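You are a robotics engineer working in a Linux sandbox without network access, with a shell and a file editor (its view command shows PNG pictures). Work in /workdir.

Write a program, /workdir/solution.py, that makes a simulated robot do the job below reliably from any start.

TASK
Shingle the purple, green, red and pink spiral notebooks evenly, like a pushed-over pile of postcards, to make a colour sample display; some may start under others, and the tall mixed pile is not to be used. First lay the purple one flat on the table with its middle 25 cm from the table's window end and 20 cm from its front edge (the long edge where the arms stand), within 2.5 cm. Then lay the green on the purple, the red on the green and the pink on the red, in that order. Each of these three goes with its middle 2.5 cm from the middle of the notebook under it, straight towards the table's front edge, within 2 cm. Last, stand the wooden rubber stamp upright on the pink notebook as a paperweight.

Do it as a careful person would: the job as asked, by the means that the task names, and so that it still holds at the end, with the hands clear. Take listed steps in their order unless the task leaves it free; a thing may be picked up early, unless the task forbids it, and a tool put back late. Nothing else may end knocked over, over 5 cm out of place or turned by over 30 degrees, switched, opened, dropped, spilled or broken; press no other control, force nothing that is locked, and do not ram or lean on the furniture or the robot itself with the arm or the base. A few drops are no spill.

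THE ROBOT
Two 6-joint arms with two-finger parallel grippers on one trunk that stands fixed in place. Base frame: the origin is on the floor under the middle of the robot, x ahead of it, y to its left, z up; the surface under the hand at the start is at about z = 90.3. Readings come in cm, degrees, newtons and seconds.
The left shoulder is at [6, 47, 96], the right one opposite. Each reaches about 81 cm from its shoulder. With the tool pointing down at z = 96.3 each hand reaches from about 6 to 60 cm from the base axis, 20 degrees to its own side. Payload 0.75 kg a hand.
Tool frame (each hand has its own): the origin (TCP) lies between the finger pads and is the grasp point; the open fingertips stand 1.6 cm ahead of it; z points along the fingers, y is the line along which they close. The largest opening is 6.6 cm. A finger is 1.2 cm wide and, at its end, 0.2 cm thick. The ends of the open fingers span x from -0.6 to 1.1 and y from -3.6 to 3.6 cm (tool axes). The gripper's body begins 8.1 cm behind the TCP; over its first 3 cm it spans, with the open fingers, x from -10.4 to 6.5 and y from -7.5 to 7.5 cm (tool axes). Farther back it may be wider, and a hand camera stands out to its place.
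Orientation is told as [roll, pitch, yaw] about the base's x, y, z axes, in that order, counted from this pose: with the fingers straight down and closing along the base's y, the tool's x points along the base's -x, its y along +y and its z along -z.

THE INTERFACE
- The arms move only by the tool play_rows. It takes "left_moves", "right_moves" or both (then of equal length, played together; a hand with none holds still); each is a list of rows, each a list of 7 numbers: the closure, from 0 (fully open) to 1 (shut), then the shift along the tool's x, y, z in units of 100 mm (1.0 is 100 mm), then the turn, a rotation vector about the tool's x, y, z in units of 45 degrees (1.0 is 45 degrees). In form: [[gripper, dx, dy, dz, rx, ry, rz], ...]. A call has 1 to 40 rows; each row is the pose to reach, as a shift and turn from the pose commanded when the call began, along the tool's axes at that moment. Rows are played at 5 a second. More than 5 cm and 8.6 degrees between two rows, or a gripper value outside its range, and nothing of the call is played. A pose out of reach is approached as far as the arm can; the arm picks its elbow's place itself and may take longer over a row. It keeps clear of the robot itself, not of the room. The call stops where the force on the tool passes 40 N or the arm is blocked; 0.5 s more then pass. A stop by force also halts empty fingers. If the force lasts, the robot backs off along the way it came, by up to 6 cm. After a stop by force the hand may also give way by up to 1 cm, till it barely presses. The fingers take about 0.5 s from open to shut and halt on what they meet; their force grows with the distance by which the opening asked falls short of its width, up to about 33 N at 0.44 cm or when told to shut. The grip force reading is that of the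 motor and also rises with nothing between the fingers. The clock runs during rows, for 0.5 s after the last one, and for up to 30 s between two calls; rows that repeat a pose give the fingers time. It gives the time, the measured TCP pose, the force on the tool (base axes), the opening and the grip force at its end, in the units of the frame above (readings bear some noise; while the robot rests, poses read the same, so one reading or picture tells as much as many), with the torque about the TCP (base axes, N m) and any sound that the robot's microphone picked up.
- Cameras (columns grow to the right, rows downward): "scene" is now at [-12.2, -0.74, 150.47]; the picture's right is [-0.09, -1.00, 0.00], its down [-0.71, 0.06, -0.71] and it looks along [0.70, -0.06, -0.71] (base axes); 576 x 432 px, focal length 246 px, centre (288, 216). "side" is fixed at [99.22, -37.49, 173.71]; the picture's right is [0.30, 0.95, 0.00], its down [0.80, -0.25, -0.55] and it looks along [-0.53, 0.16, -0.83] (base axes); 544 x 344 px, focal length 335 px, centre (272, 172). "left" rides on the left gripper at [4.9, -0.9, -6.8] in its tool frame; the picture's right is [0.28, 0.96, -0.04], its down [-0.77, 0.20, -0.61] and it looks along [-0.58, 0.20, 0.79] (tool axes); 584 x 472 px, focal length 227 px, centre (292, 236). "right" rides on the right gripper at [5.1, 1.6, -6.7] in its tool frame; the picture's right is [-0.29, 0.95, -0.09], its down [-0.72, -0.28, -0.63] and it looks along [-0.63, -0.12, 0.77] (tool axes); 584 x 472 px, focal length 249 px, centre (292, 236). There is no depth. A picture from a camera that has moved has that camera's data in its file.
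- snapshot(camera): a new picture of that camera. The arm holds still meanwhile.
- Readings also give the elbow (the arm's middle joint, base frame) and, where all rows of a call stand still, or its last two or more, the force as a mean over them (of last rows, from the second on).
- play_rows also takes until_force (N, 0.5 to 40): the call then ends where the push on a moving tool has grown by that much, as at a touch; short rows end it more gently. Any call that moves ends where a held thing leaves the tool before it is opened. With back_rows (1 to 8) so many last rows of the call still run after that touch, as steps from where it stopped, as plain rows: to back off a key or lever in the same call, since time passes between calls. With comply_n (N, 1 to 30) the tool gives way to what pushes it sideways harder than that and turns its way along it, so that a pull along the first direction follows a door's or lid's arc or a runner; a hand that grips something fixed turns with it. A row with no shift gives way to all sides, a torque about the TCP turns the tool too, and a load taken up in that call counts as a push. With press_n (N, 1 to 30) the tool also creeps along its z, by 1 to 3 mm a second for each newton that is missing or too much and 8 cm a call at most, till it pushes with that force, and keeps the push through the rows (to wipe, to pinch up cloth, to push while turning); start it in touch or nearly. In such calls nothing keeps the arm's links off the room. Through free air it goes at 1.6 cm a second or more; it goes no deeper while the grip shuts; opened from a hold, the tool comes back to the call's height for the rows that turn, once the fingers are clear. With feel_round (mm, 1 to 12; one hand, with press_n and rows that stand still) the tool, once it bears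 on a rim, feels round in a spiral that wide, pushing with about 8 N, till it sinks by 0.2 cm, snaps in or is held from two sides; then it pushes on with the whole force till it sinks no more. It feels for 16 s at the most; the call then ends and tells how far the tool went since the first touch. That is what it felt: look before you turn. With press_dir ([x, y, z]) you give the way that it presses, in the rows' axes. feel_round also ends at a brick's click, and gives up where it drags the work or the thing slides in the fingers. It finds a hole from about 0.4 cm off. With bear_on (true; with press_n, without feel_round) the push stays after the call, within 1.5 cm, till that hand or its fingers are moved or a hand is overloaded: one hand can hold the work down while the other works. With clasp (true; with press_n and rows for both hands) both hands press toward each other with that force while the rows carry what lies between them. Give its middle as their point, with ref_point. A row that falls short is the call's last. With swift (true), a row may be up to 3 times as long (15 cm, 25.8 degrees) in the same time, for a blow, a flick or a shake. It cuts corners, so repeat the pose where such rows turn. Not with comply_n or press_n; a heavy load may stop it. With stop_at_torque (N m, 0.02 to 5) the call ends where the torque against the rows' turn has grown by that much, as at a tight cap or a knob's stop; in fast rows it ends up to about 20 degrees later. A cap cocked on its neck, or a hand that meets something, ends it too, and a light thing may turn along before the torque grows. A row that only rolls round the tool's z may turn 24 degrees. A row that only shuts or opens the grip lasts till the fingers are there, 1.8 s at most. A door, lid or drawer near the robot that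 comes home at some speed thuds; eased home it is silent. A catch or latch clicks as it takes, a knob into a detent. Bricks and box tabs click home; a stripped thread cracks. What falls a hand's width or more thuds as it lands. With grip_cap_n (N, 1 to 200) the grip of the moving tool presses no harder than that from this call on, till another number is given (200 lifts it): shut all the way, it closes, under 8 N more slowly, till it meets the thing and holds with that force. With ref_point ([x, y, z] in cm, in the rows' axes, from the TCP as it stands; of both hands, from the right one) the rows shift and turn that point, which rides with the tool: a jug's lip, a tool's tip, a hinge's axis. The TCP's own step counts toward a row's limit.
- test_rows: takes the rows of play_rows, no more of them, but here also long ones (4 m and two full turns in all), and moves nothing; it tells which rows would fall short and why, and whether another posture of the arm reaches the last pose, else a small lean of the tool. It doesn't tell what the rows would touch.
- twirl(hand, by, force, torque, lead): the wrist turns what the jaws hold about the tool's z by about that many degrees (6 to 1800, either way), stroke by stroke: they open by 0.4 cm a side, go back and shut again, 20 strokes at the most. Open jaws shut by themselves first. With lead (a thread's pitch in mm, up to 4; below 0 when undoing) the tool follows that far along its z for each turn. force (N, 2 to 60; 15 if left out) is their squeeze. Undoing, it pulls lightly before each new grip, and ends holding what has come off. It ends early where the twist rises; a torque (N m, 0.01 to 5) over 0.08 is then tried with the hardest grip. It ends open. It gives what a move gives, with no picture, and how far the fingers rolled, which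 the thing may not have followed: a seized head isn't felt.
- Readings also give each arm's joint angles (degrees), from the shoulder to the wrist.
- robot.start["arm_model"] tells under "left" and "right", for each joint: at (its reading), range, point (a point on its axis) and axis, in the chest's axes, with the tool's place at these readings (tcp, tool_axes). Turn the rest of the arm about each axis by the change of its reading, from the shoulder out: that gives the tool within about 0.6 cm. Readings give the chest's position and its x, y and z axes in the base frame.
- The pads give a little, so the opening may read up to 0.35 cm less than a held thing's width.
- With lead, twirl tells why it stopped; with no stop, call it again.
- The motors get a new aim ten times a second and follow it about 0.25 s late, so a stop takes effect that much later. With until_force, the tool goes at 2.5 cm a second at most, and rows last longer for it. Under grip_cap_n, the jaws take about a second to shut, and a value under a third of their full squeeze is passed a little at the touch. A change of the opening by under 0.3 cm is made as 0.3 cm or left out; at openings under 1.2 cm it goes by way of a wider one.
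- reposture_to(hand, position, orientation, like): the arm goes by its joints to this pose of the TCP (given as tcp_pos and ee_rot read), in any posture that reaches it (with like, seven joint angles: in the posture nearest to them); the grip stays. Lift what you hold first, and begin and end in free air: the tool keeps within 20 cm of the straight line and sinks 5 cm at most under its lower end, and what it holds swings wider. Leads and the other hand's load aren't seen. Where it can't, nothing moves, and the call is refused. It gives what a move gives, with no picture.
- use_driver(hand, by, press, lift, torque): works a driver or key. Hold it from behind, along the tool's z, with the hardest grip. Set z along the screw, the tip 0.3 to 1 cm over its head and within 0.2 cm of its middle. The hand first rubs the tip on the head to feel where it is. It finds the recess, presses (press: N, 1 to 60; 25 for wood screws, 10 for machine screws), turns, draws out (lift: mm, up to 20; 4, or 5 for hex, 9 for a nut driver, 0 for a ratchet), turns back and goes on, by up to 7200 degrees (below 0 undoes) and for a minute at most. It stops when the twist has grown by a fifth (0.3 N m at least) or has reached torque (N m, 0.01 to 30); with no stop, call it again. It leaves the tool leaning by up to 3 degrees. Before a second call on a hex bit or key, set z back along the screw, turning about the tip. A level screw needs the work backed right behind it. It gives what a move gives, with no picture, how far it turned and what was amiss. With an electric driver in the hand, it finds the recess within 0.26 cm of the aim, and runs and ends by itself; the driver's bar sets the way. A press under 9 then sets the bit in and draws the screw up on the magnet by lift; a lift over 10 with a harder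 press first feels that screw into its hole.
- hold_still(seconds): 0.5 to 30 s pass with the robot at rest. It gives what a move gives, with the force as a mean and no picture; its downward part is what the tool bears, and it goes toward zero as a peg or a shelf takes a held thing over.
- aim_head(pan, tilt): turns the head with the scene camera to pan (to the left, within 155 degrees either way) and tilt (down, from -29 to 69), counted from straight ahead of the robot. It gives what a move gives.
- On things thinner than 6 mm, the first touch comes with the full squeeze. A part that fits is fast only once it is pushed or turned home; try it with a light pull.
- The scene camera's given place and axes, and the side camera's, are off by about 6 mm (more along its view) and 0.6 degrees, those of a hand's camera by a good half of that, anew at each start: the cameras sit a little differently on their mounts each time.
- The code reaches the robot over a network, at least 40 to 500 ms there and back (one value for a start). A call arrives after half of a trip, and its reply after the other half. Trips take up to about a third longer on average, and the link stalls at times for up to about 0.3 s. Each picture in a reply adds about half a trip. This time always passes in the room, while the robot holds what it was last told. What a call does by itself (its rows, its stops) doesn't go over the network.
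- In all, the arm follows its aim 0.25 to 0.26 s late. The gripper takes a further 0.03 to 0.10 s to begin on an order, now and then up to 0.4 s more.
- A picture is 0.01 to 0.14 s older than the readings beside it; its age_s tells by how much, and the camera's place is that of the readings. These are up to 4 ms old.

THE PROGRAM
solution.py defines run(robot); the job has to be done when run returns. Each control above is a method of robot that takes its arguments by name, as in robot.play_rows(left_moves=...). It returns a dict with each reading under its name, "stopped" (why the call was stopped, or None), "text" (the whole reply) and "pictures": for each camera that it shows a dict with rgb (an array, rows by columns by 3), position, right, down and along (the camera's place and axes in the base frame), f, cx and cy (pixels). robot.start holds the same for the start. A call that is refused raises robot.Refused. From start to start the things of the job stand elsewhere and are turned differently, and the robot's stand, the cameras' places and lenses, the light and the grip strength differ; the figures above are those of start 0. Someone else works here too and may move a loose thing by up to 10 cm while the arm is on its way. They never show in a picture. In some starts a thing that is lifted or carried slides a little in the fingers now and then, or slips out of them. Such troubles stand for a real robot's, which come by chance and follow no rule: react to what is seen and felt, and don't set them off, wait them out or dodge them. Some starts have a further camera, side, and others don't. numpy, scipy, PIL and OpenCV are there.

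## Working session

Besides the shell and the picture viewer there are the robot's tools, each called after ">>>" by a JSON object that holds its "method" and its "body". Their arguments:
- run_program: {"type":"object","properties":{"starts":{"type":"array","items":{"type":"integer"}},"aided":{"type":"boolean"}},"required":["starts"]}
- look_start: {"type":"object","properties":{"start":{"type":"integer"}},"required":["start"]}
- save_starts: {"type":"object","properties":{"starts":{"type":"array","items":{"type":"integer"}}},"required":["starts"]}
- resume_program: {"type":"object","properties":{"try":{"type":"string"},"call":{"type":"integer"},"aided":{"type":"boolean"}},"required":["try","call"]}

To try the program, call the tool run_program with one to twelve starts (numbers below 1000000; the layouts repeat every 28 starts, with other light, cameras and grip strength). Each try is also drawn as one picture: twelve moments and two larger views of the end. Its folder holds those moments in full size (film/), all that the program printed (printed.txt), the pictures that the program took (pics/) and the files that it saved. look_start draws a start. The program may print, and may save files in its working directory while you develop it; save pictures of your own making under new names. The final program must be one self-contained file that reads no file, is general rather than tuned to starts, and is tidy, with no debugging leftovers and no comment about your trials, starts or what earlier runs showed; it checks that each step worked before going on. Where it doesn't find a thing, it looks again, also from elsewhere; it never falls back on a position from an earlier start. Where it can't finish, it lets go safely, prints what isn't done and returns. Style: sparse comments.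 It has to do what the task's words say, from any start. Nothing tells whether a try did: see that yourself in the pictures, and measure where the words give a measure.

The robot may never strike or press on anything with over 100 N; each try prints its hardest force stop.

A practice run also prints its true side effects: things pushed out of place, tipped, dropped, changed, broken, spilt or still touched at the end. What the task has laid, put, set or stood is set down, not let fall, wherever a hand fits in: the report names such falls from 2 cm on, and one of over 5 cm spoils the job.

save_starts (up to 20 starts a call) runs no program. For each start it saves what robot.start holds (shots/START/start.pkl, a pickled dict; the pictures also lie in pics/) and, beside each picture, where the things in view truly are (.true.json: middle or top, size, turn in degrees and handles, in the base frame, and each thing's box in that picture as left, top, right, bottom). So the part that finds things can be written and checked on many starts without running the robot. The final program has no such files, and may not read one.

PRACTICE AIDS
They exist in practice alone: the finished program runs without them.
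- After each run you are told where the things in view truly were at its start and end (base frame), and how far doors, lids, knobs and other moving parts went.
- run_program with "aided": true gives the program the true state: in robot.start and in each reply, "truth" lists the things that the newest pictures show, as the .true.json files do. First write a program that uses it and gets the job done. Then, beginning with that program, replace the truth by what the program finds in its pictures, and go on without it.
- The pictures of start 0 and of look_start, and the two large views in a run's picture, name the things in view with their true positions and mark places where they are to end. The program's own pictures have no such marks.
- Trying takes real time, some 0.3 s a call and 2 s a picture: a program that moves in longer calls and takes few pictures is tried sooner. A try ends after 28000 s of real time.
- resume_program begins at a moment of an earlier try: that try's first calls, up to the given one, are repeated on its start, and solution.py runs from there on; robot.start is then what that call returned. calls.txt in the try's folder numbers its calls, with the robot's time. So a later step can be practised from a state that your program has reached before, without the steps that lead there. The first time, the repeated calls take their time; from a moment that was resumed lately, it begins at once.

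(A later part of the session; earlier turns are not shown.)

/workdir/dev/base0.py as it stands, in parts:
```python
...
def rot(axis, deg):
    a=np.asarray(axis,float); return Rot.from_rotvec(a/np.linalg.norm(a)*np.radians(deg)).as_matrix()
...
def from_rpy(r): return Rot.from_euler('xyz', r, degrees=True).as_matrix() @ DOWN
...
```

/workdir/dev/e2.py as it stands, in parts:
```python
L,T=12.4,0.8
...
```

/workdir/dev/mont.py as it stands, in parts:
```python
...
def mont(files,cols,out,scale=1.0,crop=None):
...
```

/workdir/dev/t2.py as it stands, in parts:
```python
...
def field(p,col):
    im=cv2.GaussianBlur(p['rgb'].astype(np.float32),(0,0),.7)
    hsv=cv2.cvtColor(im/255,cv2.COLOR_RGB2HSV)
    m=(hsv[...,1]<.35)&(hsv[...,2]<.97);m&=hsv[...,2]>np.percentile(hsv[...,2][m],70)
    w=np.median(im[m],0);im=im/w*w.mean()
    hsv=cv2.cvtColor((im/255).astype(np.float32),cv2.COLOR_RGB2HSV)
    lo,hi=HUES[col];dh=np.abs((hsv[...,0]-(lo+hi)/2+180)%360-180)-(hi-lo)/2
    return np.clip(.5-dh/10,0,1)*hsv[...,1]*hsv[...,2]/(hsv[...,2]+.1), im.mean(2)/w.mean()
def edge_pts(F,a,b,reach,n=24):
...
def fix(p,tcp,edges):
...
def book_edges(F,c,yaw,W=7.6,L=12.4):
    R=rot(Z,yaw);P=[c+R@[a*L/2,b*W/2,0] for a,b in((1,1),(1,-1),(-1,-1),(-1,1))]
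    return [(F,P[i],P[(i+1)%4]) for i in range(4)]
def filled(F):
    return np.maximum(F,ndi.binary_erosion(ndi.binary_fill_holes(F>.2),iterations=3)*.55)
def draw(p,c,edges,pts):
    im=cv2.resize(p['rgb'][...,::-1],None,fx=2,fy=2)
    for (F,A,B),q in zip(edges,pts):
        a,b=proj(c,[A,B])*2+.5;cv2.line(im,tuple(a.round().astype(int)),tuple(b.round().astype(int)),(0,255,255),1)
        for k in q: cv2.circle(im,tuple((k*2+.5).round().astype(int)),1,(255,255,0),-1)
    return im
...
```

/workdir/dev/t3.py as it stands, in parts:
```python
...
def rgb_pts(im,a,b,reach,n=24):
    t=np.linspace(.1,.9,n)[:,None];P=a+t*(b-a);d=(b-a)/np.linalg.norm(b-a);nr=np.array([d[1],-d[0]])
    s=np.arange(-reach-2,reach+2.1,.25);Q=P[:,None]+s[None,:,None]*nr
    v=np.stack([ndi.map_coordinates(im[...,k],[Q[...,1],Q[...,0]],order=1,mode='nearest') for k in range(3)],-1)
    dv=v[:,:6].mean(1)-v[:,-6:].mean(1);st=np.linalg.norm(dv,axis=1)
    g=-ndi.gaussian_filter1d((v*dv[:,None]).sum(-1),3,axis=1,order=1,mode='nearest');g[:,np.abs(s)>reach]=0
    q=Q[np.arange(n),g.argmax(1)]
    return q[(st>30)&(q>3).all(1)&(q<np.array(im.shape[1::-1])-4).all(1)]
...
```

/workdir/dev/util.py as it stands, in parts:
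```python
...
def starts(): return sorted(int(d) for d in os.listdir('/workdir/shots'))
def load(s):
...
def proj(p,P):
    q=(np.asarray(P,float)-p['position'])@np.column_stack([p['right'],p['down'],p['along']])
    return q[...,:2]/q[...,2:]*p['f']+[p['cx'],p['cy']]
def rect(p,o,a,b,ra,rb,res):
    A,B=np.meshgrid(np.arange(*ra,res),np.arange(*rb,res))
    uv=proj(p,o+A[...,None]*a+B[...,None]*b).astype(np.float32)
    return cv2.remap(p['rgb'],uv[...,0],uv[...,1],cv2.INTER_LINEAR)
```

View /tmp/a.png

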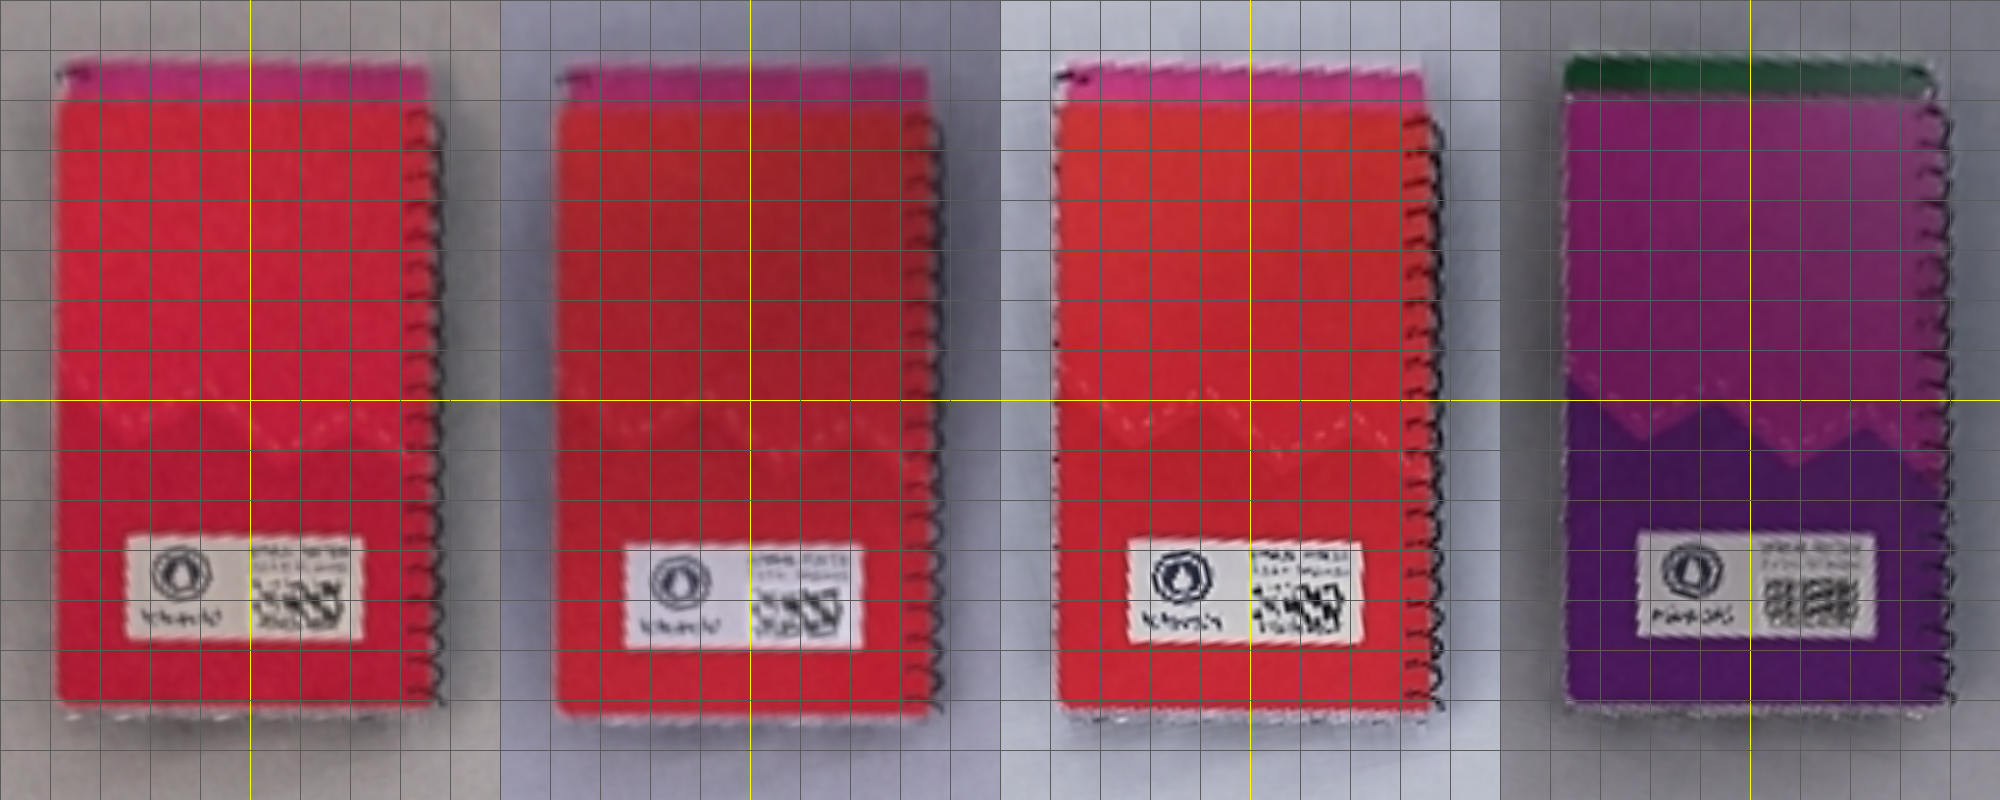

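```bash
cd /workdir/dev; sed -i '/^ims=\[\]/,$d' t3.py; cat > t4.py <<'E'
from t3 import *
def model(m,c,yaw):
    a,b,l0,l1,lb,lc=m;R=rot(Z,yaw)
    P=[c+R@[x,y,0] for x,y in((a,b),(a,-b),(-a,-b),(-a,b))];Q=[c+R@[x,y+lc,0] for x,y in((l1,lb),(l1,-lb),(l0,-lb),(l0,lb))]
    return [(P[i],P[(i+1)%4]) for i in range(4)]+[(Q[i],Q[(i+1)%4]) for i in range(4)]
def camf(p,tcp,x):
    R=Rot.from_rotvec(np.radians(x[3:])).as_matrix();M=R@np.column_stack([p['right'],p['down'],p['along']])
    return dict(p,position=tcp+x[:3]+R@(p['position']-tcp),right=M[:,0],down=M[:,1],along=M[:,2],cx=p['cx']-.5,cy=p['cy']-.5)
log=pickle.load(open('../runs/005_start0/log.pkl','rb'));d,tr=load(0)
m0=np.array([6.1,3.73,-4.75,-2.65,2.37,0]);V=[]
def resid(m,x,v):
    p,tcp,o,yaw,pts=v;c=camf(p,tcp,x);r=[]
    for k,((A,B),q) in enumerate(zip(model(m,o,yaw),pts)):
        a,b=proj(c,[A,B]);dd=(b-a)/np.linalg.norm(b-a);r.append((q-a)@[dd[1],-dd[0]]*(.3 if k==1 else 1))
    return np.concatenate(r)/.5
for i,j,k,col in[(12,9,0,'purple'),(39,38,0,'purple'),(45,44,0,'purple'),(47,44,0,'purple'),(50,44,0,'purple'),(60,57,1,'green'),(92,91,1,'green'),(94,91,1,'green'),(97,91,1,'green')]:
    p=log[i][2]['pictures']['right'];tcp=np.array([o for n,a,o in log[:i] if 'right_tcp_pos' in o][-1]['right_tcp_pos'])
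    t=[t for t in log[j][2]['truth'] if t['name']=='spiral notebook'][k];o=t['centre']+.15*tr['v']+.4*Z;yaw=t['yaw']+90.3
    F,G=field(p,col);x,c,pts,r=fix(p,tcp,book_edges(filled(F),o,yaw,7.3,12.1))
    for reach in (5,3,2):
        c=camf(p,tcp,x);pts=[rgb_pts(p['rgb'].astype(float),*proj(c,[A,B]),reach) for A,B in model(m0,o,yaw)]
        v=(p,tcp,o,yaw,pts);x=least_squares(lambda x:resid(m0,x,v),x,loss='cauchy').x
    V.append((v,x));print(i,tcp,x,np.median(np.abs(resid(m0,x,v)))*.5)
z0=np.r_[m0[1:],np.concatenate([x for v,x in V])]
o=least_squares(lambda z:np.concatenate([resid(np.r_[6.1,z[:5]],z[5+6*i:11+6*i],v) for i,(v,x) in enumerate(V)]),z0,loss='cauchy')
print(o.x[:5],np.median(np.abs(o.fun))*.5);print(o.x[5:].reshape(-1,6))
E
python3 t4.py
```

```text
12 [ 19.64 -28.35  98.94] [-1.07  0.47 -0.24 -0.42  0.61  3.07] 0.13771158904804454
39 [ 43.45 -15.52  94.54] [-1.12  0.54  0.04 -0.49  0.15  3.36] 0.015581851254188163
45 [ 41.38 -15.49  94.24] [-1.08  0.58  0.01 -0.44  0.24  3.26] 0.0362175596857113
47 [ 36.72 -15.38  98.81] [-0.97  0.53  0.05 -0.34 -0.22  3.32] 0.045234736859950164
50 [ 19.98 -15.23 101.09] [-0.6   0.3  -0.21 -0.05  0.04  3.56] 0.14068735974805352
60 [ 19.61 -28.54  98.91] [-1.04  0.4  -0.22 -0.42  0.6   3.23] 0.06913944373394337
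92 [ 38.45 -15.48  94.27] [-1.02  0.51 -0.02 -0.27  0.15  4.06] 0.19399431067580894
94 [ 34.04 -15.51  99.46] [-0.96  0.42  0.04 -0.27 -0.1   4.02] 0.16333936072245697
97 [ 19.86 -15.32 101.1 ] [-0.37 -0.36  0.65  0.05  2.13  5.35] 0.21640178064001614
[ 3.76 -4.73 -2.62  2.37  0.02] 0.11488232950332637
[[-1.09  0.47 -0.2  -0.42  0.67  3.08]
 [-1.14  0.54  0.08 -0.54  0.27  3.28]
 [-1.11  0.57  0.04 -0.47  0.33  3.28]
 [-0.99  0.52  0.09 -0.29 -0.14  3.32]
 [-0.67  0.3  -0.14 -0.03  0.11  3.56]
 [-1.06  0.4  -0.17 -0.43  0.68  3.2 ]
 [-1.05  0.51  0.01 -0.32  0.23  4.05]
 [-0.98  0.42  0.09 -0.27  0.01  3.99]
 [-0.42 -0.38  0.73 -0.01  2.22  5.42]]
```

```bash
cd /workdir/dev; cat > t5.py <<'E'
from t3 import *
def fmodel(m):
    E=[]
    for sg,mm in((1,m[:7]),(-1,m[7:])):
        yi,yo,xa,xc,xr,xe,dy=mm
        e=[((xr,yo+1.0,-1.4),(xa,yo,1.6)),((xa-.1,yi+dy,1.6),(xc,yi,1.6)),((xc,yi,1.6),(xe,yi,-1.9))]
        for A,B in e:
            A=np.array(A)*[1,sg,1];B=np.array(B)*[1,sg,1];E.append((A,B) if sg<0 else (B,A))
    return E
m0=np.array([3.3,3.5,.6,-.6,1.2,-1.3,0]*2)
def tcam(d,h,x):
    p=d['pictures'][h];R=from_rpy(d[h+'_ee_rot'])
    return dict(p,position=R.T@(p['position']-d[h+'_tcp_pos'])+x,right=R.T@p['right'],down=R.T@p['down'],along=R.T@p['along'],cx=p['cx']-.5,cy=p['cy']-.5)
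def resid(m,x,v):
    c0,pts=v;c=dict(c0,position=c0['position']+x);r=[]
    for (A,B),q in zip(fmodel(m),pts):
        a,b=proj(c,[A,B]);dd=(b-a)/np.linalg.norm(b-a);r.append((q-a)@[dd[1],-dd[0]])
    return np.concatenate(r)
ims=[]
for s in (1,2,5,8):
  d,tr=load(s)
  for h in('left','right'):
    c=tcam(d,h,0);E=fmodel(m0);ims.append(draw(c,c,[(0,*e) for e in E],[[]]*6)[250:750,200:1000])
mont(ims,2,'/tmp/a.png',.9)
E
python3 t5.py
```

```text
(no output)
```

View /tmp/a.png

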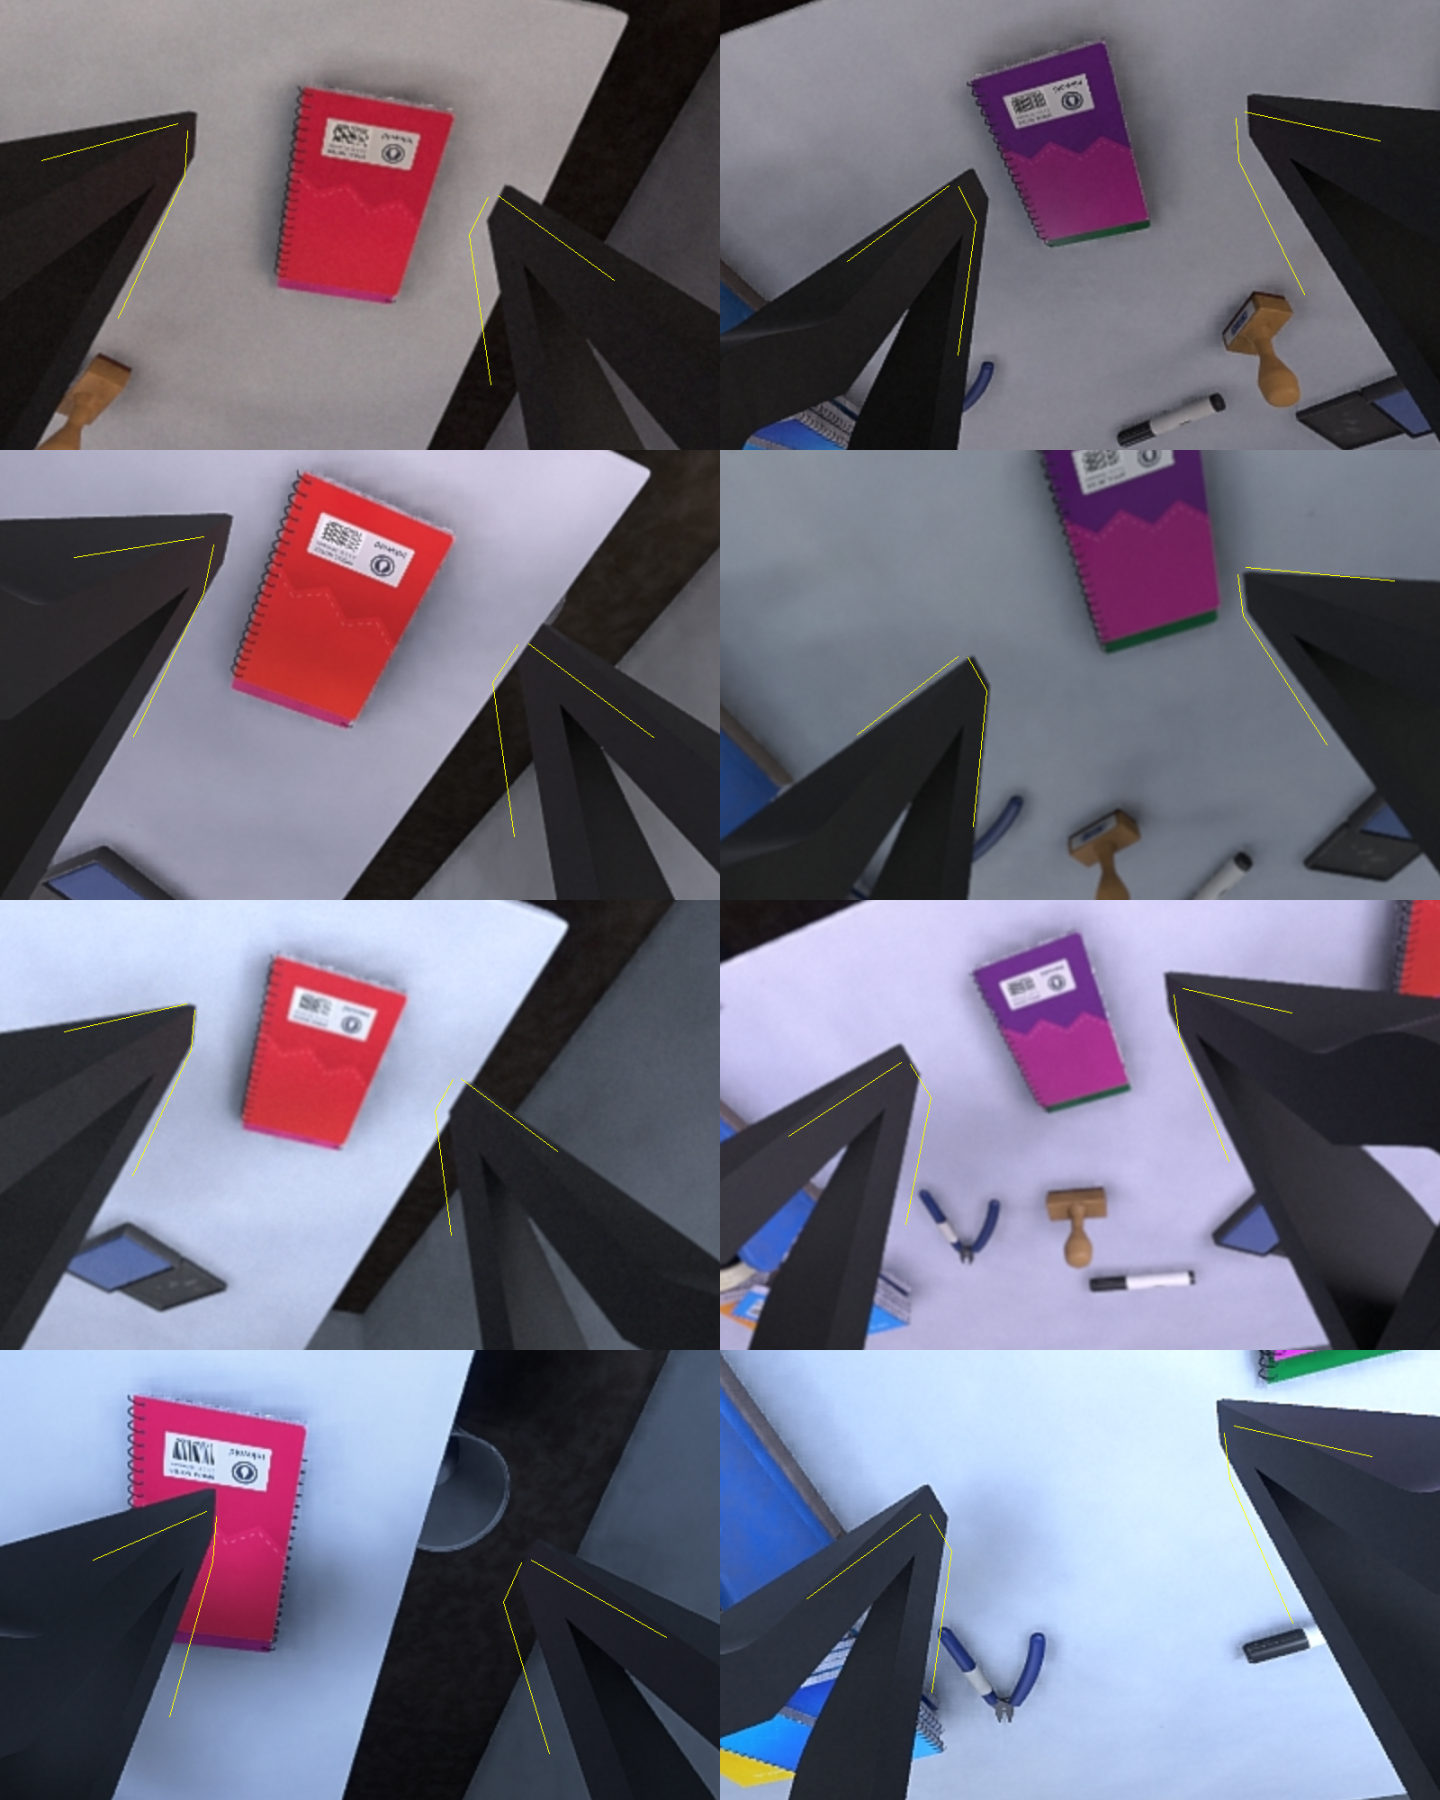

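```bash
cd /workdir/dev; sed -i '/^ims=\[\]/,$d' t5.py; cat > t6.py <<'E'
from t5 import *
import t5
m=m0.copy()
P=[]
for s in starts():
  d,tr=load(s)
  for h in('left','right'):
    c=tcam(d,h,0);F,G=field(c,'red');V=cv2.GaussianBlur(c['rgb'].max(2).astype(np.float32),(0,0),.7);V/=np.percentile(V,80)
    P.append((s,h,c,np.clip(1-V,.3,1)))
X_=np.zeros((len(P),3))
def pts_for(c0,D,m,x,reach):
    c=dict(c0,position=c0['position']+x);return [edge_pts(D*.5,*proj(c,[A,B]),reach,12) for A,B in fmodel(m)]
for it in range(4):
    VV=[]
    for i,(s,h,c0,D) in enumerate(P):
        x=np.zeros(3)
        for reach in(20,10,4):
            v=(c0,pts_for(c0,D,m,x,reach));x=least_squares(lambda x:np.r_[resid(m,x,v)/(reach/5),x/.3],x,loss='cauchy').x
        if min(len(q) for q in v[1])>=8: VV.append((v,x,s,h))
    for k in range(3):
        xs=np.array([x for v,x,_,_ in VV]);xs-=xs.mean(0)
        o=least_squares(lambda m:np.r_[np.concatenate([resid(m,x,v[0]) for v,x in zip(VV,xs)]),(m-m0)*3],m,loss='cauchy');m=o.x
        VV=[(v,least_squares(lambda x:resid(m,x,v),x,loss='cauchy').x,s,h) for v,x,s,h in VV]
    xs=np.array([x for v,x,_,_ in VV])
    print(len(VV),m,np.median(np.abs(o.fun)),xs.mean(0),xs.std(0))
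for v,x,s,h in VV[:14]: print(s,h,x,np.median(np.abs(resid(m,x,v))).round(2))
print([np.array(e).round(2).tolist() for e in fmodel(m)])
E
python3 t6.py
```

```text
36 [ 3.27  3.54  0.81 -0.11  1.54 -0.5  -0.02  3.24  3.37  0.84 -0.12  1.56 -0.85 -0.02] 0.28339091703790964 [-0. -0. -0.] [0.24 0.21 0.3 ]
35 [ 3.27  3.51  0.83 -0.11  1.56 -0.43 -0.02  3.24  3.34  0.86 -0.09  1.58 -0.82 -0.01] 0.2719564183107766 [-0. -0. -0.] [0.23 0.19 0.32]
36 [ 3.28  3.49  0.84 -0.11  1.58 -0.43 -0.02  3.23  3.3   0.87 -0.1   1.59 -0.82 -0.  ] 0.2614089458013339 [-0. -0. -0.] [0.23 0.2  0.32]
36 [ 3.28  3.47  0.85 -0.11  1.59 -0.43 -0.02  3.23  3.28  0.88 -0.09  1.59 -0.82 -0.  ] 0.26290847702217734 [-0. -0. -0.] [0.23 0.2  0.32]
0 right [ 0.32  0.06 -0.39] 0.22
1 right [ 0.08 -0.37 -0.27] 0.25
2 right [ 0.34 -0.09  0.12] 0.48
3 right [-0.17 -0.4   0.46] 0.3
4 right [0.07 0.09 0.32] 0.28
5 right [-0.12  0.08 -0.09] 0.23
6 right [ 0.02 -0.03 -0.05] 0.22
7 right [-0.11  0.25 -0.08] 0.4
8 right [-0.12 -0.03 -0.45] 0.25
9 right [ 0.07 -0.11  0.23] 0.21
10 right [ 0.09  0.08 -0.46] 0.47
11 right [-0.14  0.18 -0.34] 0.05
12 right [ 0.25 -0.1  -0.47] 0.03
13 right [-0.13 -0.19  0.27] 0.22
[[[0.85, 3.47, 1.6], [1.59, 4.47, -1.4]], [[-0.11, 3.28, 1.6], [0.75, 3.26, 1.6]], [[-0.43, 3.28, -1.9], [-0.11, 3.28, 1.6]], [[1.59, -4.28, -1.4], [0.88, -3.28, 1.6]], [[0.78, -3.23, 1.6], [-0.09, -3.23, 1.6]], [[-0.09, -3.23, 1.6], [-0.82, -3.23, -1.9]]]
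```

```bash
cd /workdir/dev; cat > t7.py <<'E'
from t2 import *
log=pickle.load(open('../runs/005_start0/log.pkl','rb'))
ims=[]
for s in (2,19,10,22,1):
    d,tr=load(s);p=d['pictures']['side'];c=np.array(tr['stamp']['centre']);c[2]-=3.9
    v=c-p['position'];a=np.cross(v,Z);a/=np.linalg.norm(a);print(np.degrees(np.arcsin(v[2]/np.linalg.norm(v))),np.linalg.norm(v))
    im=rect(p,c,a,-Z,(-4.5,4.5),(-10,2),.025)[...,::-1].copy()
    for k in range(-10,10):
        cv2.line(im,(0,400+40*k),(500,400+40*k),(90,90,90),1);cv2.line(im,(180+40*k,0),(180+40*k,800),(90,90,90),1)
    ims.append(im)
mont(ims,5,'/tmp/a.png')
E
python3 t7.py
```

```text
-28.305736311808193 66.873852887358
-31.887397443740788 71.70825614948394
-23.040949040926353 80.09935705110249
-23.77340764612288 82.85361790531539
-24.494250700902857 80.84863449681758
```

View /tmp/a.png

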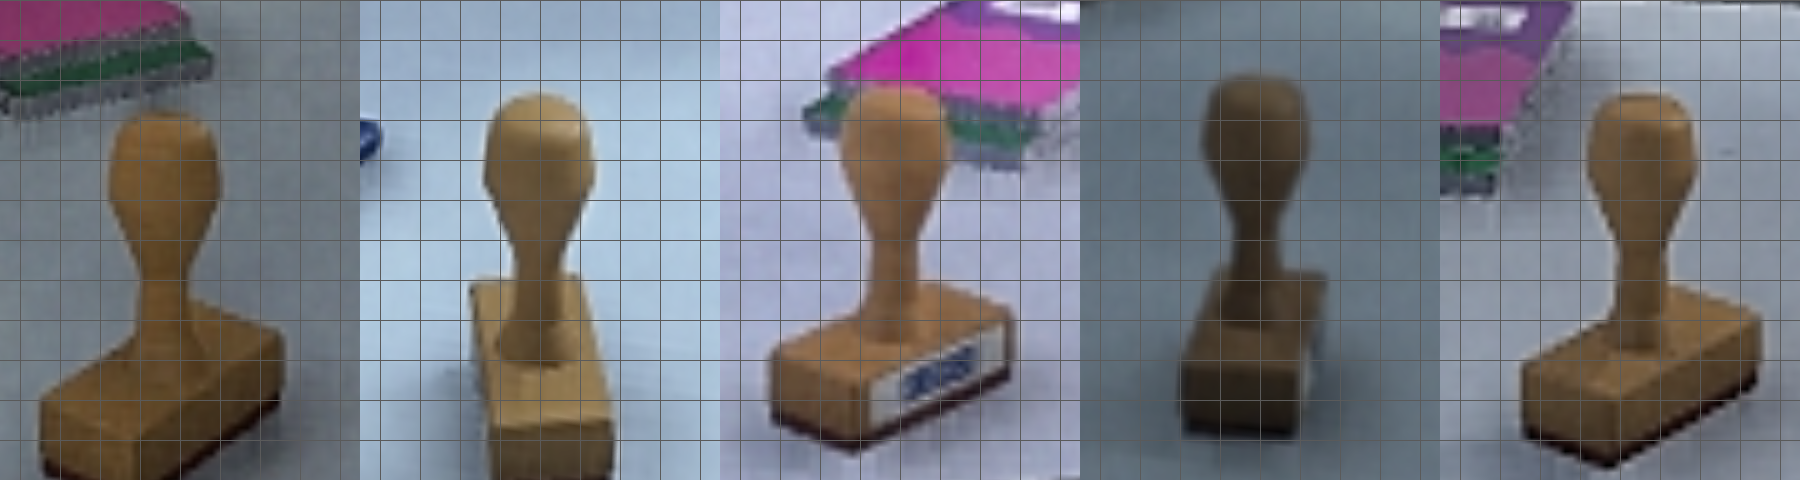

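```bash
cd /workdir/dev; cat > t8.py <<'E'
from t2 import *
# hue statistics of covers after white balance
def hsvof(p):
    im=cv2.GaussianBlur(p['rgb'].astype(np.float32),(0,0),.7)
    hsv=cv2.cvtColor(im/255,cv2.COLOR_RGB2HSV)
    m=(hsv[...,1]<.4)&(hsv[...,2]<.98);m&=hsv[...,2]>np.percentile(hsv[...,2][m],75)
    w=np.median(im[m],0);im=im/w
    return cv2.cvtColor(im.astype(np.float32),cv2.COLOR_RGB2HSV),w
import collections
H=[]
for s in starts():
    d,tr=load(s)
    for cam in('scene','side','left','right'):
        p=d['pictures'][cam];hsv,w=hsvof(p);row=[]
        for col in('purple','red','stamp'):
            c=tr[col] if col!='stamp' else np.array(tr[col]['centre'])
            P=c+np.array([[a,b,0] for a,b in((-9,-7),(-9,7),(9,7),(9,-7))])
            m=np.zeros(hsv.shape[:2],np.uint8)
            if ((P-p['position'])@p['along']).min()>3: cv2.fillConvexPoly(m,proj(p,P).astype(np.int32),1)
            k=(m>0)&(hsv[...,1]*hsv[...,2]>.18)
            h=np.histogram((hsv[...,0][k]+160)%360,360,(0,360))[0].astype(float)
            row.append(np.sqrt(h/max(h.max(),10)))
        H.append((cam,np.stack(row,-1)))
H.sort(key=lambda t:t[0]);im=(np.array([h for c,h in H])*255).astype(np.uint8)[...,[0,2,1]]
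im[...,1]=np.maximum(im[...,1],im[...,0]//2)
im=cv2.resize(im,None,fx=5,fy=5,interpolation=0)
for k in range(0,360,20): cv2.line(im,(k*5,0),(k*5,900),(80,80,80));cv2.putText(im,str((k-160)%360),(k*5,20),0,.6,(255,255,255))
cv2.imwrite('/tmp/a.png',im)
E
python3 t8.py
```

```text
(no output)
```

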